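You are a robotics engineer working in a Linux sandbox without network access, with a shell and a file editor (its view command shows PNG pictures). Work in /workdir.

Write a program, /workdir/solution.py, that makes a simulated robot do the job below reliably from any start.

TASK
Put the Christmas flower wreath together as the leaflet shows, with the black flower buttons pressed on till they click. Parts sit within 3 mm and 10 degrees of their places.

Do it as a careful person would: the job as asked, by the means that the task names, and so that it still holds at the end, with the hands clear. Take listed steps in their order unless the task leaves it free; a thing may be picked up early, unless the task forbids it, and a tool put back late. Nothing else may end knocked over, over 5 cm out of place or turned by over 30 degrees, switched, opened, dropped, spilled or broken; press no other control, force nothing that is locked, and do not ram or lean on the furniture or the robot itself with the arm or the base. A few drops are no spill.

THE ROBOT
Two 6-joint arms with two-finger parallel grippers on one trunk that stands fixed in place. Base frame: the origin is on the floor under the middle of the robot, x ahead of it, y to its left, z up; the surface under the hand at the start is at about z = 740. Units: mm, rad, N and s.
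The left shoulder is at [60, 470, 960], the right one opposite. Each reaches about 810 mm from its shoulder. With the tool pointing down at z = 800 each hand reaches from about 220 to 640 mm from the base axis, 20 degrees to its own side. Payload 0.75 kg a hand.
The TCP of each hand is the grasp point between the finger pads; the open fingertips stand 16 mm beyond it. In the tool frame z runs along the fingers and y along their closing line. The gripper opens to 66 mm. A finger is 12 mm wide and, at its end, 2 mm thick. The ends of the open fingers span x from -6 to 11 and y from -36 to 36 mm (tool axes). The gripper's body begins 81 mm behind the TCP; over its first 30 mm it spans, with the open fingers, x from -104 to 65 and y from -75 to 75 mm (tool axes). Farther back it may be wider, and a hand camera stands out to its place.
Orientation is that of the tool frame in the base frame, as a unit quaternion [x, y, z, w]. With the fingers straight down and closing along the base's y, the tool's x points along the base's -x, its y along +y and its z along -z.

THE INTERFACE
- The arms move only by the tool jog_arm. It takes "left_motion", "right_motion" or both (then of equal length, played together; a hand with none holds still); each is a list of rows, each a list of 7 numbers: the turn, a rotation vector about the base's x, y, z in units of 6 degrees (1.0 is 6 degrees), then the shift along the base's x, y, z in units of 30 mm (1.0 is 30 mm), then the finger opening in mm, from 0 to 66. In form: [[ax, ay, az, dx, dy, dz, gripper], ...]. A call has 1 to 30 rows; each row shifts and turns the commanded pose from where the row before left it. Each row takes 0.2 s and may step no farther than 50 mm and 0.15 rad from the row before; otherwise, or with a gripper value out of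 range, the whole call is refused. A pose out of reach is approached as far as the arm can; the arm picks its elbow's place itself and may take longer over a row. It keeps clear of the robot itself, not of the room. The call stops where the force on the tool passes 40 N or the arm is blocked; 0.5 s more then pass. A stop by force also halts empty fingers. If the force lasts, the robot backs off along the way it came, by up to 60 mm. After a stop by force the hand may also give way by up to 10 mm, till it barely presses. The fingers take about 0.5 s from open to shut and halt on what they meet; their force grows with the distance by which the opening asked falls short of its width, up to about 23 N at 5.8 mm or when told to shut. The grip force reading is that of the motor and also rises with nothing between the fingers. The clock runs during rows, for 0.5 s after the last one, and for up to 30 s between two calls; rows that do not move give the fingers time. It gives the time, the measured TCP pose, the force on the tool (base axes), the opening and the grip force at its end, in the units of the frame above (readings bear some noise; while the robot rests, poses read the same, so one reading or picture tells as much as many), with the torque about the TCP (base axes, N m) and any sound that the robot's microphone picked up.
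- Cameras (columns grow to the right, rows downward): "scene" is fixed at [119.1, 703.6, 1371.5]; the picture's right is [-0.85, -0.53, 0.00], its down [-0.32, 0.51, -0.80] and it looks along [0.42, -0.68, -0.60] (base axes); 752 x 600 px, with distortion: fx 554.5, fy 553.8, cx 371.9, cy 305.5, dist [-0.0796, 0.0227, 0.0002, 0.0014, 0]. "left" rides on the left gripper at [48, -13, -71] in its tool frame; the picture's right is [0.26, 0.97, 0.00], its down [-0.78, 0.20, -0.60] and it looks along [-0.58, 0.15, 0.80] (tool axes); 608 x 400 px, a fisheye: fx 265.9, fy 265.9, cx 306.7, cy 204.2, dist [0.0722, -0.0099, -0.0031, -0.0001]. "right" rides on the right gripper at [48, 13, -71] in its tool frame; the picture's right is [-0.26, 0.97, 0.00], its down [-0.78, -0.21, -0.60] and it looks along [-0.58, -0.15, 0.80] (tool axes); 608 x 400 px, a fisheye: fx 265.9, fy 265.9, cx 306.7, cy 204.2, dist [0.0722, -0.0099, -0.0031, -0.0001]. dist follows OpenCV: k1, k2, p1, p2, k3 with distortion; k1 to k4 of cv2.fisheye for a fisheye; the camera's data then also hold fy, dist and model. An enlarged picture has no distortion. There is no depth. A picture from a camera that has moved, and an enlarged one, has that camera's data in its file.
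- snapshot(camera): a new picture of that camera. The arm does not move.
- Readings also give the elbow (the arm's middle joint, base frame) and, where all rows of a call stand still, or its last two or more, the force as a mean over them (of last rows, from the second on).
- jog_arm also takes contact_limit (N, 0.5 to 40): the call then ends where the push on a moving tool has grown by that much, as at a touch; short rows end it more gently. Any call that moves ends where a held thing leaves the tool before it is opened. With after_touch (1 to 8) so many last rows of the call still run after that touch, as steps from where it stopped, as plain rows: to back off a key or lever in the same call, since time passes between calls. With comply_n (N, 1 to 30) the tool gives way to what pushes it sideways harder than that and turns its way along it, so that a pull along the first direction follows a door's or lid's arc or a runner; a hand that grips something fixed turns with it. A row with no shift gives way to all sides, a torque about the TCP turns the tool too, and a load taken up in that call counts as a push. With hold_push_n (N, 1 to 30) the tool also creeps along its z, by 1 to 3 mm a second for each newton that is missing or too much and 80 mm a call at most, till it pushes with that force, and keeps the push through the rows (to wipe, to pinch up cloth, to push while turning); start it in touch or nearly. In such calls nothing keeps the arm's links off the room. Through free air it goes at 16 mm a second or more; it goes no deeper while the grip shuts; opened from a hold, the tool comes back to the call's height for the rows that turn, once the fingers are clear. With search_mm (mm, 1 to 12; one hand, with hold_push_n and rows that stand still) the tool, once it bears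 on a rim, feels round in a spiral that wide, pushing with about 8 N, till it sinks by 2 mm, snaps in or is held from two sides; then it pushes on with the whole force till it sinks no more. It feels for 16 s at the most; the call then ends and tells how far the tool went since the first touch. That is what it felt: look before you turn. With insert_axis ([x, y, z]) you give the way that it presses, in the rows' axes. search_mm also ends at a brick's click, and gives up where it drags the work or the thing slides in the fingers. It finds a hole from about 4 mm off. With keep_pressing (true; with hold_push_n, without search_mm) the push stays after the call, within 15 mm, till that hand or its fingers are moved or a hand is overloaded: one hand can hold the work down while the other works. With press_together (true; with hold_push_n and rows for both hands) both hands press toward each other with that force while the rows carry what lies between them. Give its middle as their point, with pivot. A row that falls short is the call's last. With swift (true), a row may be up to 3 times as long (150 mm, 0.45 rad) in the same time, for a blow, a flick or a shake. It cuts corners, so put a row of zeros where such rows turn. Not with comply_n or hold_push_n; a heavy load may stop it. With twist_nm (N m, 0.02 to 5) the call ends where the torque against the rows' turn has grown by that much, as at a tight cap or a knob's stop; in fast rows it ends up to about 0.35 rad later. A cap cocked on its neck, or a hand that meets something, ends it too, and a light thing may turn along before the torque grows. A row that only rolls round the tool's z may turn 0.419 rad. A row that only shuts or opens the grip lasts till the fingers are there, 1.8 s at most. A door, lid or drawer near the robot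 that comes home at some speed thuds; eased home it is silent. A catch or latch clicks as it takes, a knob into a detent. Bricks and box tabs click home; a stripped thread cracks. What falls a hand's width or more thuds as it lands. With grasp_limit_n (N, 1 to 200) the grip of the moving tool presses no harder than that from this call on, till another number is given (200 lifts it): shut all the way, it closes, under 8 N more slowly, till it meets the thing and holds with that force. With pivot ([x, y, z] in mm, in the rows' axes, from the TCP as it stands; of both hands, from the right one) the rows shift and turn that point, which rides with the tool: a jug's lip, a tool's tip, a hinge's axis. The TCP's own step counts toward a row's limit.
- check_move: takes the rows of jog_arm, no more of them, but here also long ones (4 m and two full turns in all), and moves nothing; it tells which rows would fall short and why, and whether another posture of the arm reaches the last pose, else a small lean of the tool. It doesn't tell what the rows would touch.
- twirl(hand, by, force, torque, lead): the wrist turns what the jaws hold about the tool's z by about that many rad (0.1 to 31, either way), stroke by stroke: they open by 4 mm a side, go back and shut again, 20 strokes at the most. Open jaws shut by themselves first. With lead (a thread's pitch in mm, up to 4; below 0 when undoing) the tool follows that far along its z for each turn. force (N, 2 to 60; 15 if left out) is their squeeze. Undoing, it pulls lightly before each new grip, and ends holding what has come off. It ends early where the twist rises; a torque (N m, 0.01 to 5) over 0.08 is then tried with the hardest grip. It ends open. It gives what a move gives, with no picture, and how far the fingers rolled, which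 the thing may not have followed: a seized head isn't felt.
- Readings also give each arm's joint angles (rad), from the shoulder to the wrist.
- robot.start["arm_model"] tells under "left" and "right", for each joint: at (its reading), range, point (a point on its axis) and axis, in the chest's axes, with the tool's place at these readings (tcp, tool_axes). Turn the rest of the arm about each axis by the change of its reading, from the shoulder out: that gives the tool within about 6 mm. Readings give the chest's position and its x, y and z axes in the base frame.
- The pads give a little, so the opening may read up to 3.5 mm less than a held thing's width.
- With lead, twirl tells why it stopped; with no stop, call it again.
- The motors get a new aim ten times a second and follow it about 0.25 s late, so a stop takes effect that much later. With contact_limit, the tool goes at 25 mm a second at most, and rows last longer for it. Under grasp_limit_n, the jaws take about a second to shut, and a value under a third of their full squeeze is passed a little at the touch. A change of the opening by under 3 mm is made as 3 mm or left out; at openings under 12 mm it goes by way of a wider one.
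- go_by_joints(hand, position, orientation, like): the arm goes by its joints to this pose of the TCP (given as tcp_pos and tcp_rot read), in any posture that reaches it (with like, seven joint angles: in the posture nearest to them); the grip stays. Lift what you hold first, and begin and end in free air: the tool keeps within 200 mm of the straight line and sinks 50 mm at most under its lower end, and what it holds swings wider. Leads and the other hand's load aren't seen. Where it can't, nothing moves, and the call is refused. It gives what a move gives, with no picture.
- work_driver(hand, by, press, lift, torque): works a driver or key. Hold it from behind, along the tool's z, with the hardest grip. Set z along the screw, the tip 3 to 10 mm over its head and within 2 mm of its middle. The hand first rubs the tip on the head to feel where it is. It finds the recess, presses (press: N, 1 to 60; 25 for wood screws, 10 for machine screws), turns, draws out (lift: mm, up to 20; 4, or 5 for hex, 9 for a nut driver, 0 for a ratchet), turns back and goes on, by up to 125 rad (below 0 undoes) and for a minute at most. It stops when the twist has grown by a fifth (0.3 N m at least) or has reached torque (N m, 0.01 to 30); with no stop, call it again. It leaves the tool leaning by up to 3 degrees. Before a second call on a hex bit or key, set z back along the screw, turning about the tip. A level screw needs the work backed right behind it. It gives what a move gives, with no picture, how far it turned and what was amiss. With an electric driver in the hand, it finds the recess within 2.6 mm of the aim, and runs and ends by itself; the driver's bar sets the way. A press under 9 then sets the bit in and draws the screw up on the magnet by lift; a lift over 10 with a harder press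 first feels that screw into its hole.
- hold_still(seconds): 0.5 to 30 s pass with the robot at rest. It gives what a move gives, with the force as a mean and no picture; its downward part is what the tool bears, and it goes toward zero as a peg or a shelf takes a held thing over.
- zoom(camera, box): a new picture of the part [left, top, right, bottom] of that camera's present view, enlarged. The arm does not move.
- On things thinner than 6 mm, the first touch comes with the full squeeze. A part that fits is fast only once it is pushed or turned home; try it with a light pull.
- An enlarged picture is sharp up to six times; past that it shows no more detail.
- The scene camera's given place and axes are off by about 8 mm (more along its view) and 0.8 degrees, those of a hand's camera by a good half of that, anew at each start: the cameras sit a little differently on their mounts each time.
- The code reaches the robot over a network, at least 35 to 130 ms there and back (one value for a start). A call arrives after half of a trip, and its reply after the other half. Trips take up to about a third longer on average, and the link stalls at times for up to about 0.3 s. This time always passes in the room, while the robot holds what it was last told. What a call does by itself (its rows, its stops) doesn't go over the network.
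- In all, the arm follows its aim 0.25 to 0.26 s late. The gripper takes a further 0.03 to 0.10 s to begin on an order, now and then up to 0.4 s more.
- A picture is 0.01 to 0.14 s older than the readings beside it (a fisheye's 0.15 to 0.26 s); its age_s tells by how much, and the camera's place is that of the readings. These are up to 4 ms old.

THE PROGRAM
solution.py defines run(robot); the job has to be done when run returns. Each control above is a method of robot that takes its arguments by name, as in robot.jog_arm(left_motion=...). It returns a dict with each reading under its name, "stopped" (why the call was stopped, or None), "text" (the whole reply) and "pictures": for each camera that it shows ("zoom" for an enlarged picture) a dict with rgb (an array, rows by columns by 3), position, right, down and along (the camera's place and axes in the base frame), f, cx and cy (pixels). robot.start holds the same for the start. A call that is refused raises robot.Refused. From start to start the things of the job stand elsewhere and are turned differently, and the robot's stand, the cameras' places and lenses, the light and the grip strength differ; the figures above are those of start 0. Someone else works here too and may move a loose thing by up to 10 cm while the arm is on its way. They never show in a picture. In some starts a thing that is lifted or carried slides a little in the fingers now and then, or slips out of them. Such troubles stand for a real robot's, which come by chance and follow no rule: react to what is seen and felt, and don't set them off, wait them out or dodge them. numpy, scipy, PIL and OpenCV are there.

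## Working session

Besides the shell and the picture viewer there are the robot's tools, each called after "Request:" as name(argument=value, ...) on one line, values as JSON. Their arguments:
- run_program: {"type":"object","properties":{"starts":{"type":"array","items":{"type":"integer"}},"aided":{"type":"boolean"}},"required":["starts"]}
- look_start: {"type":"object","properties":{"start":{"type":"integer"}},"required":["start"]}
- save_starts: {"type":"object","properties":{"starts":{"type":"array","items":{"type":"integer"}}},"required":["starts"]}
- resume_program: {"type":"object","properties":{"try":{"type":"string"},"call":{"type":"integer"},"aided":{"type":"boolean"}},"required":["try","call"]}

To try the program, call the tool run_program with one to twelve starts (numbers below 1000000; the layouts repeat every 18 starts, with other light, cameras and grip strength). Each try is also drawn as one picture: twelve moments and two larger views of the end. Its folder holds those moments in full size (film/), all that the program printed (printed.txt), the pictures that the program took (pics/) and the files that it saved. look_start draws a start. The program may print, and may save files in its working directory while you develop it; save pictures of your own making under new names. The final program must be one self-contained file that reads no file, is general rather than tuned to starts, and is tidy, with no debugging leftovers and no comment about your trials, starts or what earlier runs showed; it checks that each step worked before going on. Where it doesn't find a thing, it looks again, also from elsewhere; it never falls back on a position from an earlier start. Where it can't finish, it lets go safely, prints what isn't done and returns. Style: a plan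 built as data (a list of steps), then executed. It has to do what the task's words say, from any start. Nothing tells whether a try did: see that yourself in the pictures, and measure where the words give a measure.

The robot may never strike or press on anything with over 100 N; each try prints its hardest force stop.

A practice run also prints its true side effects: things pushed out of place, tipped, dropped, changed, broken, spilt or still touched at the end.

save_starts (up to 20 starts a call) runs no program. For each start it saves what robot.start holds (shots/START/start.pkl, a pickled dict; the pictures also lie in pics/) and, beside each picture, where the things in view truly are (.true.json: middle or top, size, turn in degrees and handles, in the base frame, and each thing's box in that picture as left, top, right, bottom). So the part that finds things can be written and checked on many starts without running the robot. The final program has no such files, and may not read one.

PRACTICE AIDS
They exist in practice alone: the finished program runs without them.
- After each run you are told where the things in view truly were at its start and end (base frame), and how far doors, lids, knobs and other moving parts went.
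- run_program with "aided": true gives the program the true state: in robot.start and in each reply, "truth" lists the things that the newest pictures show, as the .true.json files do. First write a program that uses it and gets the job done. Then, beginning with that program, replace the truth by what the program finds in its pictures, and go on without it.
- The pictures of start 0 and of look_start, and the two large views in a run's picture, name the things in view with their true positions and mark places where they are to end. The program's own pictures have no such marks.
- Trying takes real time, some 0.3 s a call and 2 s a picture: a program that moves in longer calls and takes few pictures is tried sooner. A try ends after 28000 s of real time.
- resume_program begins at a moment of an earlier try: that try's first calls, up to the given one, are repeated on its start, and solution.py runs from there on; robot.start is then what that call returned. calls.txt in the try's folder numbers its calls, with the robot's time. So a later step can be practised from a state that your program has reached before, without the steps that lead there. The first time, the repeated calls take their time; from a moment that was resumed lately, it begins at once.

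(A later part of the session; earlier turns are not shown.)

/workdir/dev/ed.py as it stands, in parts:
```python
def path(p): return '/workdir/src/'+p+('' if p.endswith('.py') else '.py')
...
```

View /workdir/runs/052_start727/film.png

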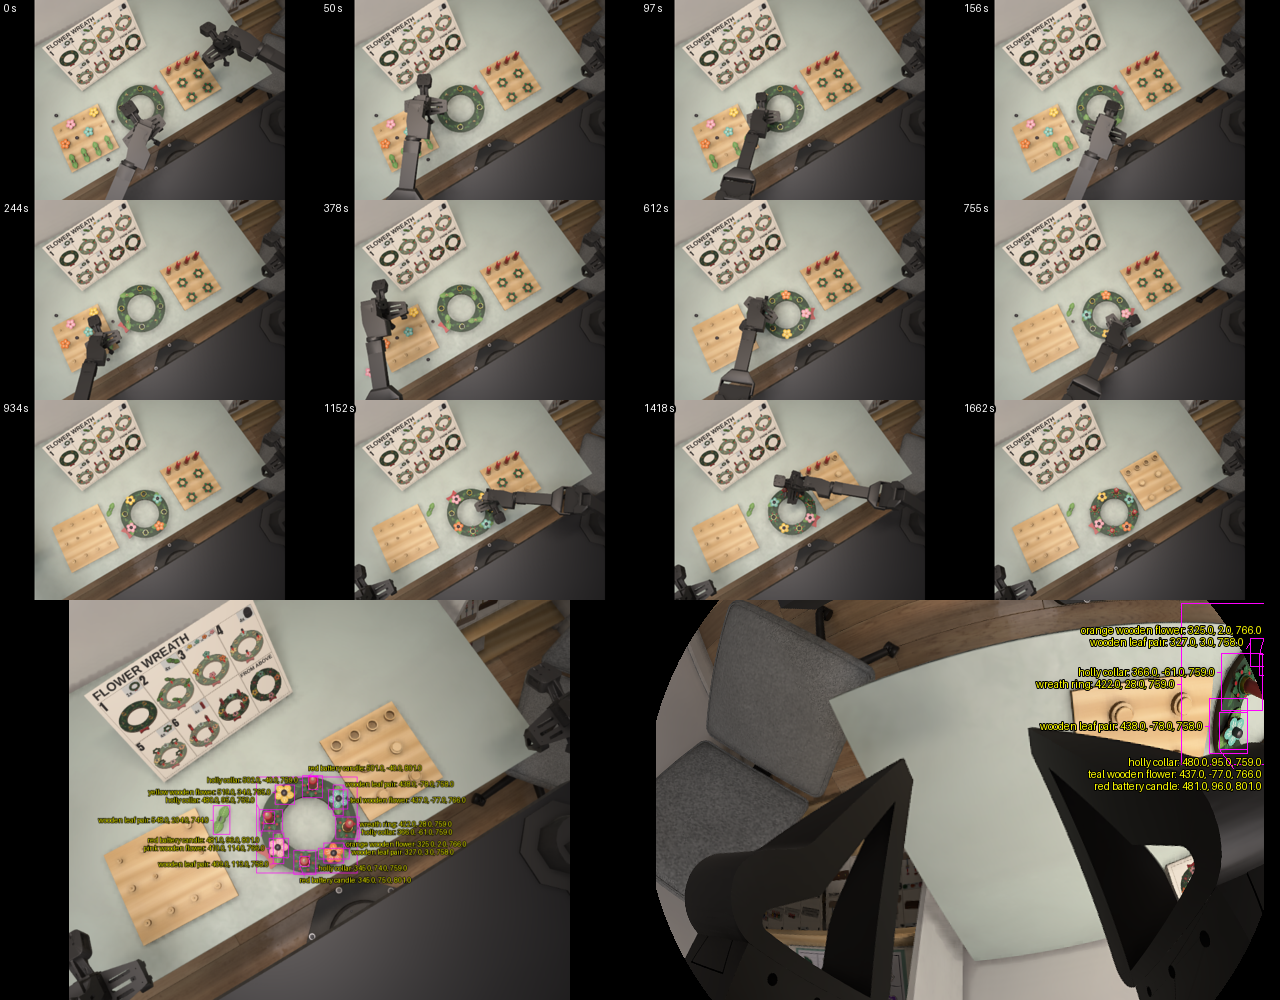

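```bash
cd /workdir; cat src/70_job.py
```

```text
# ---------------------------------------------------------------- the job

@dataclass(frozen=True, eq=False)
class Step:
    kind: Kind
    seat: np.ndarray        # the part's pose on the ring
    entry: float            # height of the peg or cup that it goes over
    colour: str = None


def on_pegs(kind, height, turn=0.0, colours=(None,) * 4):
    return [Step(kind, pose(yaw=k * pi / 2) @ pose(RING_MIDDLE, 0, height, turn), PEG_HEIGHT, colour)
            for k, colour in enumerate(colours)]


def on_cups(kind, height):
    return [Step(kind, pose(yaw=(k + 0.5) * pi / 2) @ pose(RING_MIDDLE, 0, height), CUP_HEIGHT) for k in range(4)]


# The leaflet's stages in their order; pegs count anticlockwise from the bow.
PLAN = [
    on_pegs(LEAF, 0, radians(50)),
    on_pegs(FLOWER, 8, colours=("pink", "orange", "teal", "yellow")),
    on_pegs(BUTTON, 16),
    on_cups(COLLAR, 0),
    on_cups(CANDLE, 0),
]
SIDE = {LEAF: "left", FLOWER: "left", BUTTON: "left", COLLAR: "right", CANDLE: "right"}
LOOKOUTS = {
    "left": [(430, 380), (570, 300), (540, 120), (340, 200), (520, 560), (330, 540), (680, 200), (680, 450), (400, 0)],
    "right": [(400, -270), (520, -230), (470, -480), (340, -120), (560, -50), (320, -420), (660, -300), (400, 0)],
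}
RING_LOOKOUTS = [(460, 20), (350, 100), (540, 100), (520, -100), (350, -80)]
PITCH_RANGE = radians([-42, 33])    # of a hand close above the table
MEETING = (380, 0, 1100)            # where one hand passes a part to the other
NUDGES = [(0, 0), (0, 0), (1.3, 0), (-1.3, 0), (0, 1), (0, -1)]     # of the aim, try by try, to put a part on
PATIENCE = 16                       # rounds of work that may pass without a part going on


class Bench:
    """Both arms, the wreath and the loose parts as last seen."""

    def __init__(self, robot):
        self.robot = robot
        self.arms = {side: Arm(robot, side) for side in ("left", "right")}
        self.arm = None
        self.wreath, self.parts = Wreath(), []
        self.held = None        # the part in the hand, with its pose in the hand's frame
        self.leaflets = {}      # as each arm sees it
        self.rubble = []        # low things around the part that is being picked
        self.grasp = None       # the hand's pose for the grip that is under way
        self.setbacks = []      # such poses of grips that went wrong
        self.stray = None       # where a part has last been dropped or set down
        self.redone = []        # steps whose parts were found out of place afterwards

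    @contextmanager
    def noting_setback(self):
        """Remembers the grip that is under way if it goes wrong, so that another one is tried."""
        try:
            yield
        except Trouble:
            self.setbacks.append(self.grasp)
            raise

    # Getting about

    def obstacles(self, but=None):
        posts = [post for part in self.parts if part is not but for post in part.kind.posts(part.T)]
        if self.arm in self.leaflets:
            posts += self.leaflets[self.arm].posts()
        return posts + ([] if self.wreath.T is None else self.wreath.posts(self.wreath.T))

    def travel(self, goal):
        """Goes to a pose by way of the lowest height that clears everything."""
        arm, start = self.arm, self.arm.pose
        points = hand_points(arm.opening)
        if self.held:
            points = np.vstack([points] + [apply(self.held.T, body[::5]) for body in self.held.kind.bodies()])
        posts = [post for post in self.obstacles() if post[3] > TABLE + 60]
        hang = -min(apply(T, points)[:, 2].min() - T[2, 3] for T in (start, goal))
        for height in TABLE + hang + np.array([55, 80, 100, 125, 160]):
            a, b = (raised(T, max(height - T[2, 3], 0)) for T in (start, goal))
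            if min(clearance(apply(T, points), posts) for T in arm.sweep(a, b, 20)) > 18:
                break
        if not arm.move(a, b, goal):
            dropped = self.held and "left the tool" in str(arm.reply["stopped"])
            raise Trouble(f"the {self.held.kind.name} has slipped out" if dropped else "the arm was stopped on its way")
        arm.renew_aim()

    def park(self):
        self.travel(self.arm.rest)

    def use(self, arm):
        if arm is not self.arm:
            self.park()
            self.arm = arm
            self.find_ring()

    def view_of(self, place, distance=340):
        """A picture of a place, from farther off where the hand needs the room."""
        for extra in range(0, 101, 20):
            goal = self.arm.vantage(np.r_[place[:2], TABLE], distance + extra)
            if clearance(apply(goal, hand_points(OPEN)), self.obstacles()) > 25:
                break
        self.travel(goal)
        return self.past_held(self.arm.look())

    def past_held(self, view):
        return view.without(self.held.kind.bodies(), self.arm.pose @ self.held.T) if self.held else view

    def prepare(self):
        for arm in self.arms.values():
            self.arm = arm
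            for y in (arm.shoulder[1], 0.6 * arm.shoulder[1], 0.3 * arm.shoulder[1]):
                self.travel(pose(330, y, 985))
                if arm.calibrate() > 0.7:
                    break
            else:
                raise Trouble(f"the {arm.side} camera does not show the fingers")
            self.park()
        self.find_ring()
        for side in ("right", "left"):
            self.use(self.arms[side])
            self.leaflets[self.arm] = Leaflet([self.view_of(self.wreath.T[:2, 3] + (90, y)) for y in (-60, 60)])
            self.restock()

    # The ring

    def note_ring(self, found, view):
        self.wreath.T = self.arm.learn_level(found, RING_TOP, view)

    def find_ring(self):
        """Finds the ring from high up; the first time, also its bow."""
        known = self.wreath.T is not None
        places = [self.wreath.T[:2, 3], *RING_LOOKOUTS] if known else RING_LOOKOUTS
        for place in places:
            view = self.view_of(place)
            found = self.wreath.search(view, place, 200)
            if not found:
                continue
            turn = bow_turn(view, found.T)
            if known or turn is not None:
                found.T = found.T @ (np.eye(4) if turn is None else turn)
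                self.note_ring(found, view)
                return view
        raise Trouble("the ring is not to be seen")

    def see_ring(self, view, doubt):
        """Follows the ring in a close view; tells how far it lay from where it was expected."""
        before = self.wreath.T
        found = self.wreath.track(view, doubt)
        if not found:
            return np.inf
        self.note_ring(found, view)
        return apart(before, self.wreath.T)

    def sight_ring(self, places):
        """Looks at places around the ring. Yields each view that shows it, with the hand's and the ring's pose."""
        for place in places:
            view = self.view_of(place, 360)
            found = self.wreath.search(view, self.wreath.T[:2, 3], 120)
            if found:
                self.note_ring(found, view)
                yield view, self.arm.pose, self.wreath.T

    def survey_floor(self):
        """Maps the bare table around the ring from several sides."""
        arm, wreath = self.arm, self.wreath
        centre = wreath.T[:2, 3]
        sides = (130, 2 * pi / 3), (200, 0.3), (130, -2 * pi / 3), (60, pi)
        sights = list(self.sight_ring(centre - r * unit(arm.bearing(centre) + angle) for r, angle in sides))
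        if len(sights) < 2:
            raise Trouble("the table around the ring is not to be seen")
        before = arm.pose
        arm.learn_twist([(hand[:2, 3], ring[:2, 3]) for _, hand, ring in sights])
        wreath.T = arm.pose @ inv(before) @ wreath.T
        level = pose(*wreath.T[:2, 3], RING_TOP, heading(wreath.T))
        floor = Floor(level[:2, 3])
        floor.trust(flat(level), RING_OUTER + 22)
        floor.trust(flat(level @ pose(130)), 50)
        for extra in range(3, -1, -1):
            for view, _, ring in sights:
                view.T = level @ inv(ring) @ view.T
                floor.add(view.without(wreath.bodies(), level))
            spot = floor.blind_spot(230)
            if spot is None or not extra:
                break
            note('blind',spot)  #DEV
            sights = self.sight_ring([spot])
        floor.close()
        dev_floor(floor,level)  #DEV
        return floor

    def slide_ring(self, grip, slide):
        """Takes the band between the fingers and slides the ring over the table."""
        arm, wreath = self.arm, self.wreath
        arm.opening, self.grasp = OPEN, wreath.T @ grip
        self.travel(raised(self.grasp, 55))
        if self.see_ring(arm.look(), 8) > 20 or not arm.reaches(wreath.T @ grip):
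            raise Trouble("the ring has been moved")
        arm.land(wreath.T @ grip, 2)
        arm.grip(SHUT)
        note('band gap',arm.gap)  #DEV
        if abs(arm.gap - BAND_GAP) > 3.5:
            raise Trouble("the fingers missed the ring")
        start, (x, y, turn) = upright(wreath.T), slide
        pieces = int(max(np.hypot(x, y) / 70, abs(turn) / radians(25))) + 1
        lag = np.zeros(6)
        for piece in range(pieces + 1):
            hold = inv(upright(wreath.T)) @ arm.pose
            marks = [start @ pose(k * x, k * y, 0.5, k * turn)
                     for k in np.minimum((piece + np.array([0.33, 0.67, 1])) / pieces, 1)]
            path = [moved(mark @ hold, lag) for mark in marks]
            if not all(map(arm.reaches, path)) or abs(wrap(heading(hold) - heading(grip))) > radians(18):
                break
            arm.move(*path, pace=12)
            wreath.T = arm.pose @ inv(hold)
            note('slid',ps(wreath.T),ps(marks[-1])[[0,1,5]],arm.gap)  #DEV
            found = wreath.track(arm.look(), 8)
            if not found:
                break
            wreath.T = found.T
            lag[:2] = np.clip(lag[:2] + 0.7 * offset(marks[-1], wreath.T)[:2], -6, 6)
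            if piece == pieces - 1 and apart(marks[-1], wreath.T) < 3:
                break
        self.let_go(OPEN, 55)
        if self.see_ring(arm.look(), 8) == np.inf:
            self.find_ring()

    def distance_to(self, step):
        return norm((self.wreath.T @ step.seat)[:2, 3] - self.arm.shoulder[:2])

    def slants_for(self, step):
        """The slants of the hand with which the arm reaches a seat."""
        return [slant for slant in step.kind.slants if self.distance_to(step) < seat_reach(slant) + 12]

    def bring_ring(self, steps):
        """Slides and turns the ring until the arm reaches as many of the seats as it can."""
        arm, floor = self.arm, self.survey_floor()
        arms = sorted(self.arms.values(), key=lambda other: other is not arm)
        seats, reach = [step.seat for step in steps], seat_reach(steps[0].kind.slants[0])
        for _ in range(6):
            plan = plan_slide(floor, self.wreath, arms, seats, reach, self.setbacks)
            if plan is None:
                break
            mover, grip, slide = plan
            self.use(mover)
            with self.noting_setback():
                self.slide_ring(grip, slide)
            self.use(arm)

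    def next_seat(self, steps):
        """The step to do next, with its seat brought within reach.

        A candle keeps the hand from the band beside it, so all cups are brought near beforehand
        where that can be done, and the farthest is filled first.
        """
        kind = steps[0].kind

        def handy():
            return [step for step in steps if kind.slants[0] in self.slants_for(step)]

        if len(handy()) < (len(steps) if kind is CANDLE else 1):
            self.bring_ring(steps)
        steps = [step for step in steps if self.slants_for(step)]
        if not steps:
            raise Trouble("the ring cannot be brought within reach")
        return (max if kind is CANDLE else min)(steps, key=self.distance_to)

    # Loose parts

    def sight_parts(self, view, kind, place, half, z, askew, lenient=False):
        """The loose parts of a kind around a place; askew: also such as have fallen."""
        count = 30 if kind is BUTTON else 8
        parts = find_parts(view, kind, place, half, z, count, askew, lenient)
        if askew and kind is CANDLE:
            for T in [part.T for part in parts] + [self.wreath.T @ s.seat for s in self.wreath.done if s.kind is kind]:
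                view = view.without(kind.bodies(), T)
            parts += fallen_candles(view.without([BOW], self.wreath.T), place, half)
        return [part for part in parts if not self.is_on_wreath(part, view)]

    def take_stock(self, place, kinds, distance=340, askew=False):
        arm, leaflet = self.arm, self.leaflets[self.arm]
        view = self.view_of(place, distance).without(leaflet.bodies(), leaflet.T)
        for kind in kinds:
            for part in self.sight_parts(view, kind, place, 260, kind.rests[0], askew):
                if norm(part.T[:2, 3] - arm.shoulder[:2]) < FARTHEST:
                    part.side = arm.side
                    if any(step.colour == part.colour for step in self.wreath.done):
                        part.colour = None
                    self.parts = [p for p in self.parts if p.kind is not kind or apart(p.T, part.T) > 22] + [part]

    def restock(self):
        """Looks anew at the parts on this arm's side."""
        side = self.arm.side
        kinds = {step.kind for stage in PLAN for step in stage if step not in self.wreath.done}
        self.parts = [part for part in self.parts if part.side != side]
        for place in LOOKOUTS[side][:2]:
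            self.take_stock(place, [kind for kind in SIDE if kind in kinds and SIDE[kind] == side])

    def is_on_wreath(self, part, view):
        """Whether what was seen is a mounted part, or a cup that looks like a button."""
        kind, eye = part.kind, view.T[:3, 3]
        steps = self.wreath.done + on_cups(CANDLE, 0) if kind is BUTTON else [
            step for step in self.wreath.done if step.kind is kind]
        sight = (kind.middle(part.T) - eye) / norm(kind.middle(part.T) - eye)
        return any(norm(np.cross(kind.middle(self.wreath.T @ step.seat) - eye, sight)) < 20 for step in steps)

    def loose(self, steps):
        return [p for p in self.parts if any(p.kind is s.kind and p.colour in (None, s.colour) for s in steps)]

    def source(self, steps):
        """The loose part to take next for one of the steps; the arms look about where none is known."""
        kind = steps[0].kind
        for side in sorted(LOOKOUTS, key=lambda side: side != SIDE[kind]):
            for place in LOOKOUTS[side]:
                if not self.loose(steps):
                    self.use(self.arms[side])
                    self.take_stock(place, [kind], askew=True)
        if not self.loose(steps):
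            raise Trouble(f"no loose {kind.name} is to be seen")

        def rank(part):
            near = self.arms[part.side].shoulder[:2] if self.stray is None else self.stray
< truncated lines 326-472 >
...art on the table with the hand at that pitch, or else upright."""
        arm, held, kind = self.arm, self.held, self.held.kind
        spot = self.free_spot()
        if pitch is None:
            pitch = -np.arctan2(held.T[0, 2], held.T[2, 2])
            pitch = pitch if kind is CANDLE else np.clip(wrap(pitch, pi), *PITCH_RANGE)
        tilted = pose(pitch=pitch) @ held.T
        middle, bottom = kind.middle(tilted), apply(tilted, np.vstack(kind.bodies()))[:, 2].min()
        hands = [pose(*spot, TABLE, k * pi / 12) @ pose(-middle[0], -middle[1], -bottom, 0, pitch) for k in range(24)]
        self.rubble, self.setbacks = [], []
        strains = [self.best_pose([hand], OPEN)[1] for hand in hands]
        if min(strains) == np.inf:
            raise Trouble(f"there is no room to set the {kind.name} down")
        rests = [Part(kind, kind.settled(hand @ held.T, pi), held.colour, arm.side) for hand in hands]
        k = np.argmin([strain + self.best_grip(rest, kind.slants)[2] for strain, rest in zip(strains, rests)])
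        hand = hands[k]
        note('set down',np.degrees(pitch),ps(hand),ps(rests[k].T))  #DEV
        self.travel(raised(hand, 40))
        arm.land(raised(hand, 8), 2)
        arm.sink(24, 6, 2)
        arm.push(-4)
        self.parts.append(rests[k])
        self.stray = spot
        self.let_go(opening_for(kind), kind.height + 25)

    def meet(self, taker, grip):
        """Closes a hand in on the part that the other one holds out, and grips it.

        Gives the part as that hand holds it, or None.
        """
        kind, T, miss = self.held.kind, self.arm.pose @ self.held.T, np.zeros(6)
        taker.opening, part = OPEN, None
        for distance in (110, 50, 22, 0):
            aim = moved(T @ grip @ pose(z=distance), -miss)
            if not taker.move(aim, pace=12 if part else 25):
                return None
            miss, view = offset(taker.pose, aim), taker.look()
            if not part:
                level = copy.copy(view)
                level.T = inv(T) @ view.T
                part = next((p for z in (0, -25, 25) for p in find_parts(level, kind, (0, 0), 60, z, 3, True)), None)
                if not part:
                    return None
                T = T @ min((part.T @ turn for turn in kind.turns()), key=lambda T: abs(heading(T)))
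            found = refit(kind, T, view, 6, tilt=0.06)
            note('meet',distance,miss[:3],np.degrees(miss[3:]),ps(inv(found.T@grip)@taker.pose),found.quality)  #DEV
            if found.quality < kind.least:
                return None
            T = found.T
        part.T = inv(taker.pose) @ T
        taker.grip(SHUT)
        note('gap',taker.gap)  #DEV
        return part if kind.is_gripped(taker.gap) else None

    def turn_over(self):
        """Passes a flat part to the other hand, which takes it by its face and sets it down."""
        giver, held, kind = self.arm, self.held, self.held.kind
        taker = next(arm for arm in self.arms.values() if arm is not giver)
        tips = np.array([(0, kind.width / 2, 0), (0, -kind.width / 2, 0)])
        grips = [turn @ grip @ pose(kind.aside, 0, -3) for turn in kind.turns() for grip in kind.grips]
        grips = [grip for grip in grips if norm(apply(held.T @ grip, tips)[:, None] - tips, axis=2).min() > 17]
        level = pose(*MEETING, np.sign(giver.shoulder[1]) * pi / 2, pi / 2)
        offers = [level @ pose(yaw=k * pi / 12) for k in range(24)]
        _, k, j = min((max(giver.winding(offer), taker.winding(offer @ held.T @ grip)), k, j)
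                      for k, offer in enumerate(offers) for j, grip in enumerate(grips))
        self.travel(offers[k])
        taken = self.meet(taker, grips[j])
        idle = giver if taken else taker
        idle.grip(OPEN)
        idle.move(idle.pose @ pose(z=80), idle.rest)
        if not taken:
            raise Trouble(f"the {kind.name} was not passed on")
        self.arm, self.held = taker, taken
        self.find_ring()
        self.set_down()

    # Mounting

    def hand_at(self, step):
        """The hand's poses that put the held part on a seat."""
        return [self.wreath.T @ step.seat @ turn @ inv(self.held.T) for turn in step.kind.turns()]

    def observe(self, doubt, whole=True):
        """Measures the held part and the ring; tells whether the ring is where it was expected."""
        view = self.arm.look()
        self.see_held(view, whole)
        return self.see_ring(self.past_held(view), doubt) < 15

    def insert(self, step, nudge):
        """Lines the held part up over its seat and lowers it. Tells whether it has gone on."""
        arm, kind = self.arm, step.kind
        rise = step.entry - step.seat[2, 3]

        def goal():
            return min(self.hand_at(step), key=lambda T: norm(offset(T, arm.pose)[3:])) @ pose(*nudge)

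        def misfit():
            error = offset(arm.pose @ self.held.T, goal() @ self.held.T)
            note('misfit',rot(-UP*heading(arm.pose))@error[:3],np.degrees(error[3:]))  #DEV
            return error

        for attempt in range(4):
            arm.land(raised(goal(), rise + 4), 0.6, self.held.T[:3, 3])
            if not self.observe(1):
                return False
            error = misfit()
            if norm(error[:2]) < 0.8 + 0.2 * attempt and norm(error[3:]) < 0.04:
                break
        else:
            return False
        arm.sounds.clear()
        arm.sink(error[2] + (-2 if kind is BUTTON else 2), 9, 6)
        self.observe(1, whole=False)
        error = misfit()
        if norm(error[:2]) < 3 and error[2] < 5.5:
            return True
        arm.move(raised(goal(), rise + 8), pace=6)
        return False

    def place(self, step):
        """Puts the held part on its seat, lets go of it and checks that it sits."""
        kind = step.kind
        for attempt, nudge in enumerate(NUDGES):
            hand, strain = self.best_pose(self.hand_at(step), kind.width + 8)
            if strain == np.inf:
                raise Trouble("the seat is out of reach")
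            self.travel(raised(hand, step.entry - step.seat[2, 3] + 32 + 25 * (attempt % 3)))
            if not self.observe(6):
                self.find_ring()
            elif self.insert(step, nudge):
                break
        else:
            raise Trouble(f"the {kind.name} does not go on")
        if kind is BUTTON:
            self.press(26)
        self.let_go(kind.width + 10, max(35, kind.height - kind.grips[0][2, 3] + 12))
        if kind is BUTTON:
            self.click_home(step)
        self.check(step)

    def has_clicked(self):
        return self.arm.sounds[-1:] not in ([], ["pop"])

    def press(self, most):
        """Presses down harder and harder, up to a force, until it clicks; then takes the push back."""
        arm, depth = self.arm, 0
        while depth < 60 and not self.has_clicked():
            force = arm.push(2.5)
            depth += 2.5
            note('push',depth,force,ps(arm.pose))  #DEV
            if force > most or arm.reply["stopped"]:
                break
        if not arm.reply["stopped"]:
            arm.push(-depth)

    def click_home(self, step):
        """Presses with shut fingertips on a button that sits on its peg and has not clicked."""
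        arm = self.arm
        for _ in range(3):
            if self.has_clicked():
                return
            arm.grip(SHUT)
            self.see_ring(arm.look(), 1.5)
            top = apply(self.wreath.T @ step.seat, UP * (BUTTON.height + 6))
            arm.land(pose(*top, heading(arm.pose)), 0.8)
            self.press(34)
            self.let_go(opening_for(BUTTON), 30)

    def is_seated(self, step, view):
        kind, seat = step.kind, self.wreath.T @ step.seat
        found = refit(kind, seat, view, 3)
        error = offset(found.T, seat)
        note('CHECK',step.kind.name,ps(inv(seat)@found.T),found.quality,round(found.support))  #DEV
        seen = found.quality > kind.least and found.support > 30
        sunk = abs(error[2]) < (6.5 if kind is CANDLE else 2.8)
        return seen and sunk and norm(error[:2]) < 2.8 and norm(error[3:]) < radians(8)

    def inspect(self, step):
        """Looks closely at a seat, if need be from several sides, for its part sitting there."""
        for shift in (0, 40, -40):
            seat = (self.wreath.T @ step.seat)[:2, 3]
            view = self.view_of(seat + shift * unit(self.arm.bearing(seat) + 2), 205)
            if self.see_ring(view, 6) == np.inf:
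                self.find_ring()
            elif self.is_seated(step, view):
                return True
        return False

    def take_back(self, step):
        self.wreath.done.remove(step)
        self.stray = (self.wreath.T @ step.seat)[:2, 3]
        raise Trouble(f"the {step.kind.name} does not sit in its place")

    def check(self, step):
        """Counts a step as done if its part has clicked home, or is seen to sit in its place."""
        self.wreath.done.append(step)
        if step.kind is BUTTON:
            seated = self.has_clicked()
        else:
            view = self.arm.look()
            seated = self.see_ring(view, 1.5) < np.inf and self.is_seated(step, view) or self.inspect(step)
        if not seated:
            self.take_back(step)
        self.stray, self.setbacks = None, []

    def review(self):
        """Makes sure that the parts which lie open on the wreath still sit in their places."""
        tops = {tuple(step.seat[:2, 3].round()): step for step in self.wreath.done}
        steps = [step for step in tops.values() if step.kind is not BUTTON and self.redone.count(step) < 2]
        if not steps:
            return
        view = self.view_of(self.wreath.T[:2, 3], 250)
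        if self.see_ring(view, 8) == np.inf:
            view = self.find_ring()
        note('REVIEW')  #DEV
        for step in [step for step in steps if not self.is_seated(step, view)]:
            if not self.inspect(step):
                self.redone.append(step)
                self.take_back(step)

    # The course of the work

    def advance(self, todo):
        """Mounts one of the parts that are still to go on, or lays it better for that."""
        self.use(self.arms[self.source(todo).side])
        step = self.next_seat([step for step in todo if any(p.side == self.arm.side for p in self.loose([step]))])
        note('STEP',step.kind.name,step.colour,ps(step.seat),self.distance_to(step))  #DEV
        part = self.source([step])
        with self.noting_setback():
            pitch = self.pick(part, step)
        if pitch is not None:
            self.set_down(pitch)
        elif part.face_down:
            self.turn_over()
        else:
            self.place(step)

    def empty_hand(self):
        arm = self.arm
        if self.held and arm.gap > 5:
            arm.move(raised(arm.pose, 40), pace=8)
            try:
                self.set_down()
            except Trouble as trouble:
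                note('TROUBLE in set_down',trouble)  #DEV
                if arm.gap > 5:
                    arm.sink(arm.pose[2, 3] - TABLE, 5, 5)
        if self.held:
            self.stray = arm.pose[:2, 3]
        self.let_go(min(max(arm.opening, arm.gap + 14), OPEN), 40 * (arm.pose[2, 3] < TABLE + 120))

    def recover(self, kind):
        """After a setback: frees the hand and looks at everything anew."""
        self.empty_hand()
        self.find_ring()
        self.restock()
        if self.stray is not None:
            self.take_stock(self.stray, [kind], 260, askew=True)
        self.review()

    def withdraw(self):
        """Leaves both hands empty and clear of the work."""
        try:
            self.empty_hand()
            self.park()
        except (Trouble, self.robot.Refused) as trouble:
            print(f"The {self.arm.side} arm is not parked, because {trouble}.")

    def due(self, plan):
        """The steps still to do in the first stage that is not complete."""
        missing = ([step for step in stage if step not in self.wreath.done] for stage in plan)
        return next(filter(None, missing), [])

    def work_through(self, plan):
        most, idle, trouble = 0, 0, None
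        while todo := self.due(plan):
            if idle == PATIENCE:
                raise trouble or Trouble(f"the {todo[0].kind.name} will not stand up")
            try:
                if trouble:
                    self.recover(todo[0].kind)
                trouble = None
                self.advance(todo)
                if all(step in self.wreath.done for step in todo):
                    self.review()
            except Trouble as setback:
                note('TROUBLE',setback)  #DEV
                print(f"Setback: {setback}.")
                trouble = setback
            idle = 0 if len(self.wreath.done) > most else idle + 1
            most = max(most, len(self.wreath.done))


def grip_choices(part, slants):
    """Sets of hand poses on a part, the best first, each with the pitch to set the part down with.

    A pitch of None means that the part can be taken on from that grip. A part that is far off or
    hemmed in is first brought to a free spot. A round one that lies, or stands on its head, is
    tipped up a quarter turn at a time.
    """
    kind = part.kind
    T, slants = (raised(kind.turned_over(part.T), -0.5), (0,)) if part.face_down else (part.T, slants)

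    def standing(*pitches):
        return [T @ turn @ grip @ pose(z=6, pitch=pitch) @ pose(z=-6)
                for turn in kind.turns() for grip in kind.grips for pitch in pitches]

    def tipped(yaws, pitch):
        waist = apply(T, UP * max(6, kind.grips[0][2, 3]))
        return [pose(*waist, yaw, radians(pitch)) @ pose(z=6 - kind.radius) for yaw in yaws]

    if kind.symmetry or T[2, 2] > 0.7:
        yield standing(*-radians(slants)), None
        yield [hand @ pose(x) for hand in standing(0) for x in {-kind.aside, kind.aside}], 0
        for pitch in radians([-15, -30, -42]):
            yield standing(pitch), pitch
        return
    head = np.arctan2(T[1, 2], T[0, 2])
    fore, back = ([head], [head + pi]) if T[2, 2] > -0.7 else [np.arange(24) * pi / 12] * 2
    for taken, left in kind.tips:
        yield tipped(fore if taken > left else back, taken), radians(left)
    for pitch in (0, -15, 15, -30, 30, -42):
        yield tipped([*fore, *back], pitch), radians(pitch)


def seat_reach(slant):
    return 548 + WRIST[2] * np.sin(radians(slant))


def opening_for(kind):
    return min(kind.width + (12 if kind is BUTTON else 16), OPEN)


def run(robot):
    bench = Bench(robot)
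    try:
        bench.prepare()
        bench.work_through(PLAN)
    except (Trouble, robot.Refused) as trouble:
        print(f"Stopped, because {trouble}.")
    bench.withdraw()
    missing = [step for stage in PLAN for step in stage if step not in bench.wreath.done]
    for step in missing:
        print(f"Not mounted: {step.colour or 'a'} {step.kind.name}")
    if not missing:
        print("The wreath is complete.")
```

```bash
cd /workdir; ls runs/052_start727/pics | grep -v json | tr '\n' ' '; echo; awk '$2>370 && $2<780' runs/052_start727/calls.txt | tr '\n' ';' | sed 's/ s / /g; s/jog_arm/j/g'
```

```text
000_left.png 000_right.png 000_scene.png 005_left.png 012_right.png 018_right.png 021_right.png 025_right.png 029_right.png 032_right.png 039_left.png 042_left.png 046_left.png 049_left.png 053_left.png 057_left.png 061_left.png 067_left.png 075_left.png 082_left.png 086_left.png 090_left.png 092_left.png 098_left.png 1004_right.png 1008_right.png 1011_right.png 1014_right.png 1017_right.png 1020_right.png 1023_right.png 1026_right.png 1029_right.png 102_left.png 1031_right.png 1033_right.png 1038_right.png 1042_right.png 1048_right.png 1052_right.png 1056_right.png 1059_right.png 105_left.png 1062_right.png 1065_right.png 1068_right.png 1071_right.png 1074_right.png 1079_right.png 1082_right.png 1087_right.png 1089_right.png 1094_right.png 1097_right.png 1100_right.png 1103_right.png 1106_right.png 110_left.png 1110_right.png 1113_right.png 1116_right.png 1120_right.png 1122_right.png 1124_right.png 1127_right.png 1131_right.png 1135_right.png 1137_right.png 1139_right.png 1142_right.png 1147_left.png 1150_left.png 1154_left.png 1156_left.png 1159_left.png 1165_right.png 1168_right.png 1170_right.png 1175_right.png 1179_right.png 1184_right.png 1188_right.png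 118_left.png 1191_right.png 1194_right.png 1197_right.png 1200_right.png 1205_right.png 1207_right.png 1212_right.png 1215_right.png 1218_right.png 124_left.png 128_left.png 131_left.png 135_left.png 138_left.png 141_left.png 145_left.png 148_left.png 153_left.png 155_left.png 157_left.png 159_left.png 162_left.png 165_left.png 170_left.png 174_left.png 176_left.png 179_left.png 181_left.png 184_left.png 187_left.png 191_left.png 196_left.png 199_left.png 205_left.png 208_left.png 212_left.png 216_left.png 222_left.png 228_left.png 233_left.png 240_left.png 243_left.png 246_left.png 249_left.png 253_left.png 256_left.png 261_left.png 268_left.png 272_left.png 276_left.png 279_left.png 297_left.png 300_left.png 304_left.png 307_left.png 310_left.png 313_left.png 317_left.png 322_left.png 329_left.png 331_left.png 334_left.png 338_left.png 340_left.png 345_left.png 349_left.png 352_left.png 354_left.png 359_left.png 364_left.png 366_left.png 371_left.png 374_left.png 377_left.png 380_left.png 383_left.png 387_left.png 390_left.png 393_left.png 397_left.png 399_left.png 401_left.png 404_left.png 408_left.png 412_left.png 414_left.png 416_left.png 418_left.png 421_left.png 424_left.png 426_left.png 432_left.png 438_left.png 441_left.png 446_left.png 450_left.png 453_left.png 456_left.png 458_left.png 463_left.png 466_left.png 470_left.png 473_left.png 477_left.png 482_left.png 485_left.png 488_left.png 492_left.png 493_zoom.png 497_zoom.png 502_left.png 503_zoom.png 509_left.png 510_zoom.png 512_left.png 513_zoom.png 517_left.png 518_zoom.png 527_left.png 528_zoom.png 530_zoom.png 535_left.png 536_zoom.png 543_left.png 544_zoom.png 547_left.png 548_zoom.png 557_left.png 560_left.png 563_left.png 566_left.png 569_left.png 572_left.png 577_left.png 579_left.png 581_left.png 583_left.png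 586_left.png 589_left.png 593_left.png 595_left.png 598_left.png 601_left.png 602_zoom.png 604_zoom.png 610_left.png 613_left.png 616_left.png 631_left.png 632_zoom.png 634_zoom.png 640_left.png 641_zoom.png 643_left.png 644_zoom.png 647_left.png 648_zoom.png 657_left.png 660_left.png 661_zoom.png 664_left.png 665_zoom.png 667_zoom.png 669_zoom.png 675_left.png 678_left.png 681_left.png 694_left.png 695_zoom.png 698_left.png 699_zoom.png 701_zoom.png 703_zoom.png 708_left.png 712_left.png 715_left.png 728_left.png 729_zoom.png 732_zoom.png 737_left.png 738_zoom.png 742_left.png 743_zoom.png 746_left.png 747_zoom.png 750_left.png 751_zoom.png 763_right.png 766_right.png 769_right.png 772_right.png 775_right.png 778_right.png 781_right.png 786_right.png 788_right.png 791_right.png 794_right.png 797_right.png 802_right.png 808_right.png 813_right.png 816_right.png 819_right.png 822_right.png 826_right.png 829_right.png 832_right.png 837_left.png 840_left.png 844_left.png 846_left.png 848_left.png 850_left.png 853_left.png 858_right.png 861_right.png 866_right.png 868_right.png 870_right.png 873_right.png 876_right.png 878_right.png 883_right.png 885_right.png 889_right.png 892_right.png 895_right.png 897_right.png 902_right.png 905_right.png 910_right.png 914_right.png 917_right.png 920_right.png 923_right.png 926_right.png 929_right.png 932_right.png 936_right.png 939_right.png 944_left.png 947_left.png 952_left.png 954_left.png 956_left.png 959_left.png 961_left.png 963_left.png 966_left.png 971_right.png 974_right.png 978_right.png 980_right.png 983_right.png 986_right.png 988_right.png 993_right.png 999_right.png 
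259 373.5 j;260 374.2 go_by_joints;261 374.3 snapshot;262 376.8 j;263 377.6 go_by_joints;264 377.6 snapshot;265 381.7 j;266 382.5 go_by_joints;267 382.5 snapshot;268 388.7 j;269 389.5 go_by_joints;270 389.5 snapshot;271 395.1 j;272 395.9 go_by_joints;273 395.9 snapshot;274 398.4 j;275 401.1 j;276 401.2 snapshot;277 402.6 j;278 404.4 j;279 409.4 j;280 410.2 go_by_joints;281 410.2 snapshot;282 412.7 j;283 415.3 j;284 417.8 j;285 420.4 j;286 423.0 j;287 423.1 snapshot;288 425.7 j;289 425.8 snapshot;290 427.2 j;291 428.5 j;292 428.6 snapshot;293 429.8 j;294 431.3 j;295 432.1 go_by_joints;296 432.2 snapshot;297 434.9 j;298 434.9 snapshot;299 436.3 j;300 437.7 j;301 439.0 j;302 440.4 j;303 440.4 snapshot;304 441.7 j;305 443.0 j;306 443.1 snapshot;307 446.9 j;308 447.7 go_by_joints;309 447.8 snapshot;310 450.4 j;311 450.5 snapshot;312 451.9 j;313 453.6 j;314 458.6 j;315 459.4 go_by_joints;316 459.5 snapshot;317 462.0 j;318 464.6 j;319 467.1 j;320 467.2 snapshot;321 469.8 j;322 469.8 snapshot;323 471.2 j;324 472.6 j;325 473.9 j;326 475.3 j;327 475.4 snapshot;328 476.8 j;329 478.1 j;330 478.2 snapshot;331 483.2 j;332 484.0 go_by_joints;333 484.0 snapshot;334 486.8 j;335 487.5 go_by_joints;336 487.6 snapshot;337 490.7 j;338 491.4 go_by_joints;339 491.5 snapshot;340 493.8 j;341 494.6 go_by_joints;342 494.6 snapshot;343 497.9 j;344 498.6 go_by_joints;345 498.9 snapshot;346 502.7 j;347 503.4 go_by_joints;348 503.5 snapshot;349 506.2 j;350 507.5 j;351 509.5 j;352 509.6 snapshot;353 511.6 j;354 511.7 snapshot;355 513.2 j;356 513.3 snapshot;357 514.7 j;358 516.5 j;359 516.6 snapshot;360 520.8 j;361 521.5 go_by_joints;362 521.6 snapshot;363 524.3 j;364 525.7 j;365 527.6 j;366 527.7 snapshot;367 529.8 j;368 529.8 snapshot;369 531.9 j;370 532.0 snapshot;371 534.0 j;372 534.1 snapshot;373 536.4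 j;374 538.2 j;375 538.2 snapshot;376 542.3 j;377 543.0 go_by_joints;378 543.1 snapshot;379 545.6 j;380 545.6 snapshot;381 547.0 j;382 548.8 j;383 552.4 j;384 553.1 go_by_joints;385 553.2 snapshot;386 555.7 j;387 558.2 j;388 560.8 j;389 563.5 j;390 566.0 j;391 566.1 snapshot;392 568.7 j;393 571.2 j;394 571.3 snapshot;395 572.7 j;396 574.0 j;397 575.4 j;398 576.8 j;399 576.8 snapshot;400 578.2 j;401 579.6 j;402 579.6 snapshot;403 583.3 j;404 584.0 go_by_joints;405 584.1 snapshot;406 585.6 j;407 586.4 go_by_joints;408 586.4 snapshot;409 589.1 j;410 589.1 snapshot;411 590.5 j;412 592.3 j;413 597.7 j;414 598.5 go_by_joints;415 598.5 snapshot;416 604.6 j;417 605.4 go_by_joints;418 605.5 snapshot;419 611.8 j;420 612.5 go_by_joints;421 612.6 snapshot;422 615.3 j;423 617.8 j;424 617.9 snapshot;425 620.5 j;426 623.0 j;427 625.6 j;428 625.7 snapshot;429 627.1 j;430 628.4 j;431 629.8 j;432 631.1 j;433 631.2 snapshot;434 632.4 j;435 633.7 j;436 633.8 snapshot;437 639.8 j;438 640.6 go_by_joints;439 640.6 snapshot;440 644.4 j;441 645.2 go_by_joints;442 645.2 snapshot;443 645.3 zoom;444 649.6 j;445 652.2 j;446 654.8 j;447 654.8 zoom;448 656.2 j;449 658.0 j;450 661.2 j;451 661.9 go_by_joints;452 662.0 snapshot;453 662.1 zoom;454 664.6 j;455 667.2 j;456 669.7 j;457 672.3 j;458 674.9 j;459 674.9 snapshot;460 675.0 zoom;461 677.6 j;462 677.7 snapshot;463 677.7 zoom;464 679.1 j;465 680.5 j;466 680.5 snapshot;467 680.6 zoom;468 681.9 j;469 682.9 j;470 683.8 j;471 684.8 j;472 686.1 j;473 687.5 j;474 691.5 j;475 692.2 go_by_joints;476 692.3 snapshot;477 692.4 zoom;478 696.6 j;479 696.6 zoom;480 698.0 j;481 699.8 j;482 703.2 j;483 704.0 go_by_joints;484 704.0 snapshot;485 704.1 zoom;486 706.6 j;487 709.2 j;488 711.7 j;489 714.3 j;490 716.9 j;491 716.9 snapshot;492 717.0 zoom;493 718.6 j;494 720.0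 j;495 720.1 snapshot;496 720.1 zoom;497 721.4 j;498 722.3 j;499 723.3 j;500 724.2 j;501 725.8 j;502 727.2 j;503 730.6 j;504 731.3 go_by_joints;505 731.4 snapshot;506 734.5 j;507 735.2 go_by_joints;508 735.3 snapshot;509 738.6 j;510 739.4 go_by_joints;511 739.5 snapshot;512 741.9 j;513 742.6 go_by_joints;514 742.7 snapshot;515 745.8 j;516 746.5 go_by_joints;517 746.6 snapshot;518 750.1 j;519 750.8 go_by_joints;520 750.9 snapshot;521 753.7 j;522 755.0 j;523 757.0 j;524 757.0 snapshot;525 759.2 j;526 759.2 snapshot;527 761.4 j;528 761.4 snapshot;529 763.6 j;530 763.6 snapshot;531 765.1 j;532 766.9 j;533 767.0 snapshot;534 771.0 j;535 771.8 go_by_joints;536 771.8 snapshot;537 774.6 j;538 776.0 j;539 777.9 j;540 778.0 snapshot;
```

```bash
cd /workdir; sed -n 324,475p src/70_job.py
```

```text
        def rank(part):
            near = self.arms[part.side].shoulder[:2] if self.stray is None else self.stray
            in_the_way = apart(part.T, self.wreath.T) < RING_OUTER + kind.radius
            return self.setbacks_with(part) - 3 * in_the_way, norm(part.T[:2, 3] - near)
        return min(self.loose(steps), key=rank)

    def setbacks_with(self, part):
        return sum(apart(pose(*part.kind.middle(part.T)), grasp) < 35 for grasp in self.setbacks)

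    def strain(self, T, points, posts, taking):
        """How awkward a hand pose is: infinite where it is out of reach, collides or has failed twice."""
        arm, now = self.arm, self.arm.pose
        if not arm.reaches(T, FULL_REACH - 4):
            return np.inf
        room = clearance(apply(T, points), posts[norm(posts[:, :2] - T[:2, 3], axis=1) < 220])
        turning = abs(arm.roll(T)) + 6 * norm(lean(T)) + 2 * norm(offset(T, now)[3:]) * (apart(T, now) < 60)
        stretching = max(0, arm.stretch(T) - 545) / 12 + 8 * max(0, 0.6 - arm.wrist(T)[0])
        tried = taking * sum(apart(T, grasp) < 12 and norm(offset(T, grasp)[3:]) < 0.2 for grasp in self.setbacks)
        return np.inf if room < -1 or tried > 1 else 2 * max(0, 6 - room) + turning + stretching + 4 * tried

    def best_pose(self, poses, opening, but=None):
        """Of several hand poses the least awkward one, with its strain; but: the part to be taken."""
        points, posts = hand_points(opening), np.array(self.obstacles(but) + (self.rubble if but else []))
        strains = [self.strain(T, points, posts, bool(but)) for T in poses]
        return poses[np.argmin(strains)], min(strains)

    def best_grip(self, part, slants):
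        """A hand pose on a part, the pitch to set it down with if it has to be laid anew, and the strain."""
        for rank, (grips, pitch) in enumerate(grip_choices(part, slants)):
            hand, strain = self.best_pose(grips, opening_for(part.kind), part)
            if strain < np.inf:
                return hand, pitch, strain + 5 * rank
        return None, None, 1000

    def choose_grip(self, part, slants):
        hand, pitch, _ = self.best_grip(part, slants)
        note('pose cost',_,pitch)  #DEV
        self.grasp = pose(*part.kind.middle(part.T)) if hand is None else hand
        if hand is None:
            raise Trouble(f"the {part.kind.name} is out of reach")
        return hand, pitch

    def close_view(self, kind, T):
        return self.arm.look(kind.middle(T), 20) if kind is BUTTON else self.arm.look()

    def see_part(self, part):
        """Finds a part anew near its last place, and what lies around it."""
        arm, kind, view = self.arm, part.kind, self.arm.look()
        place = kind.middle(part.T)
        for askew, z in product((False, True), (place[2] - kind.height / 2, *kind.rests)):
            near = self.sight_parts(view, kind, place, 25, z, askew, lenient=askew)
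            if near:
                break
        else:
            raise Trouble(f"the {kind.name} is not where it was")
        nearest = min(near, key=lambda other: norm(kind.middle(other.T)[:2] - place[:2]))
        T, part.colour = nearest.T, nearest.colour
        if kind is BUTTON:
            found = button_pose(self.close_view(kind, T), kind.middle(T))
        else:
            leaning = [kind.tilted(T, np.r_[0.22 * u, 0]) for u in unit(np.arange(6) * pi / 3)]
            found = refit_or(kind, T, leaning, view, 6, whole=T[2, 2] < 0.7)
        note('see',ps(found.T),found.quality,found.doubt)  #DEV
        if found.quality < kind.least:
            raise Trouble(f"what looked like a {kind.name} is none")
        on_stand = kind is not BUTTON and abs(found.T[2, 3] - kind.rests[0]) < 6 and norm(lean(found.T)) < 0.06
        if on_stand and kind.symmetry:
            found.T = arm.learn_level(found, STAND, view)
        part.T = kind.settled(found.T)
        if not on_stand:
            points = grid(kind.middle(part.T), kind.width / 2 + 28, kind.middle(part.T)[2] - 4, 0.8)
            around = view.without([body * (1.1, 1.1, 1) for body in kind.bodies()], part.T)
            self.rubble = [(x, y, 0, z + 5) for x, y, z in points[clutter(around, points, sharp=True)[1]][::3]]

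    def see_held(self, view, whole=True):
        """Measures how the held part sits in the hand, where it may have slid or turned."""
        arm, held, kind = self.arm, self.held, self.held.kind
        if kind is BUTTON:
            view = self.close_view(BUTTON, arm.pose @ held.T)
        slid = [arm.pose @ pose(x, 0, z, pitch=pitch) @ held.T
                for x, z in ((0, 0), (0, -6), (5, -3), (-5, -3)) for pitch in (0, -0.25, 0.25)]
        found = refit_or(kind, arm.pose @ held.T, slid, view, 2, whole)
        note('held',ps(inv(arm.pose)@found.T),found.quality,'gap',arm.gap)  #DEV
        if found.quality < kind.least or arm.gap < 5:
            raise Trouble(f"the {kind.name} is not in the hand")
        held.T = inv(arm.pose) @ found.T

    def pick(self, part, step):
        """Picks a part up for a step. Gives the pitch to set it down with, if it has to be laid anew."""
        arm, kind, slants = self.arm, part.kind, self.slants_for(step)
        arm.opening, self.rubble = OPEN, []
        hand, pitch = self.choose_grip(part, slants)

        def hover():
            rise = kind.middle(part.T)[2] + kind.height / 2 + kind.hover - hand[2, 3]
            back = hand @ pose(z=rise / hand[2, 2])
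            return back if arm.reaches(back) else raised(hand, rise)

        for _ in range(3):
            self.travel(hover())
            self.see_part(part)
            if part.colour not in (None, step.colour):
                raise Trouble(f"what looked like the {step.colour} flower is {part.colour}")
            hand, pitch = self.choose_grip(part, slants)
            if apart(hover(), arm.pose) < 14 and norm(offset(hand, arm.pose)[3:]) < 0.4:
                break
        grip, arm.opening = inv(part.T) @ hand, opening_for(kind)
        for _ in range(3):
            arm.land(part.T @ grip, 1.2)
            beside = [pose(*2.5 * u) @ part.T for u in unit(np.arange(6) * pi / 3)]
            found = refit_or(kind, part.T, beside, self.close_view(kind, part.T), 3, whole=part.T[2, 2] < 0.7)
            error = offset(found.T @ grip, arm.pose)
            note('at grip',error[:3],np.degrees(error[3:]),found.quality)  #DEV
            if found.quality < kind.least * 0.9:
                if self.setbacks_with(part):
                    break       # it may be hidden from here: the grip will tell
                raise Trouble(f"the {kind.name} is not between the fingers")
            part.T = kind.settled(found.T)
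            if norm(error[:2]) < 2 and abs(error[2]) < 1.5:
                break
        arm.grip(SHUT)
        note('gap',arm.gap)  #DEV
        if not kind.is_gripped(arm.gap):
            raise Trouble(f"the fingers missed the {kind.name}")
        self.parts.remove(part)
        self.held = Part(kind, inv(arm.pose) @ part.T, part.colour)
        arm.move(raised(arm.pose, 20), raised(arm.pose, 35), pace=8)
        return pitch

    def let_go(self, opening, rise):
        self.arm.grip(opening)
        self.held = None
        self.arm.move(raised(self.arm.pose, rise), pace=12)

    def free_spot(self):
        """A bare place on the table, on the outer side of this arm's board."""
        outward = np.sign(self.arm.shoulder[1])
        floor = Floor((440, outward * 580))
        for x in (570, 460, 350):
            floor.add(self.view_of((x, outward * 580), 300))
        floor.close()
        spots = np.add.outer(np.arange(370, 521, 10), 1j * outward * np.arange(400, 671, 10)).ravel()
        worth = np.minimum(floor.room(spots), 80) - abs(spots - complex(420, outward * 520)) / 10
        dev_floor(floor,None)  #DEV
        note('spot',spots[worth.argmax()],floor.room(spots)[worth.argmax()])  #DEV
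        return np.array([spots[worth.argmax()].real, spots[worth.argmax()].imag])

    def set_down(self, pitch=None):
        """Puts the held part on the table with the hand at that pitch, or else upright."""
        arm, held, kind = self.arm, self.held, self.held.kind
        spot = self.free_spot()
        if pitch is None:
```

```bash
cd /workdir; ls dev; cat > dev/mont.py <<'EOF'
import sys,glob,os,cv2,numpy as np
d,lo,hi,out=sys.argv[1],int(sys.argv[2]),int(sys.argv[3]),sys.argv[4]
cols=int(sys.argv[5]) if len(sys.argv)>5 else 5
w=int(sys.argv[6]) if len(sys.argv)>6 else 380
fs=sorted([f for f in glob.glob(d+'/pics/*.png') if lo<=int(os.path.basename(f).split('_')[0])<=hi],key=lambda f:int(os.path.basename(f).split('_')[0]))
h=w*400//608
ims=[]
for f in fs:
    im=cv2.resize(cv2.imread(f),(w,h),interpolation=cv2.INTER_AREA)
    cv2.putText(im,os.path.basename(f)[:-4],(3,16),0,0.55,(0,255,255),2); ims.append(im)
while len(ims)%cols: ims.append(np.zeros((h,w,3),np.uint8))
cv2.imwrite(out,np.vstack([np.hstack(ims[i:i+cols]) for i in range(0,len(ims),cols)]))
print(len(fs))
EOF
python dev/mont.py runs/052_start727 404 493 /tmp/m1.png 5 380
```

```text
ba.py
both.pkl
build.sh
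buttons.pkl
chk.py
e1.py
e2.py
e3.py
e4.py
e5.py
ed.py
fing.py
fitlib.py
fl.py
h_030_start108.pkl
h_030_start109.pkl
h_030_start110.pkl
h_030_start111.pkl
h_030_start112.pkl
h_030_start114.pkl
h_030_start115.pkl
h_030_start116.pkl
h_030_start117.pkl
h_030_start118.pkl
h_030_start120.pkl
h_030_start123.pkl
h_031_start120.pkl
h_f032_start104.pkl
h_f032_start108.pkl
h_f032_start111.pkl
h_f032_start115.pkl
h_f032_start117.pkl
h_f032_start120.pkl
h_f032_start131.pkl
h_f032_start137.pkl
h_f032_start139.pkl
h_f032_start140.pkl
h_f032_start142.pkl
h_f032_start143.pkl
h_f034_start0.pkl
h_f034_start4.pkl
h_f034_start9.pkl
h_g036_start199.pkl
h_g036_start200.pkl
h_g036_start201.pkl
h_g036_start202.pkl
h_g036_start204.pkl
h_g036_start205.pkl
h_g036_start206.pkl
h_g036_start208.pkl
h_g036_start211.pkl
h_g036_start212.pkl
h_g036_start213.pkl
h_g036_start215.pkl
harv2.py
harv3.py
harvest.py
kin.py
kp.py
mp.py
n.sh
parts.py
plt.py
pp.py
pp2.py
reach.pkl
ringm.py
rp.py
sheet.py
slides.py
solution_032.py
src_029
src_030
src_032
src_036
src_039
src_047
src_050
src_051
stage.sh
stands0.txt
t1.py
t10.py
t11.py
t12.py
t13.py
t14.py
t15.py
t16.py
t17.py
t18.py
t19.py
t2.py
t20.py
t21.py
t22.py
t23.py
t24.py
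t25.py
t3.py
t4.py
t5.py
t6.py
t7.py
t8.py
t9.py
tail.py
v1.py
v10.py
v11.py
v12.py
v13.py
v2.py
v3.py
v4.py
v5.py
v6.py
v7.py
v8.py
v9.py
x1.py
x2.py
x3.py
x4.py
x5.py
x6.py
xlib.py
zz.py
27
```

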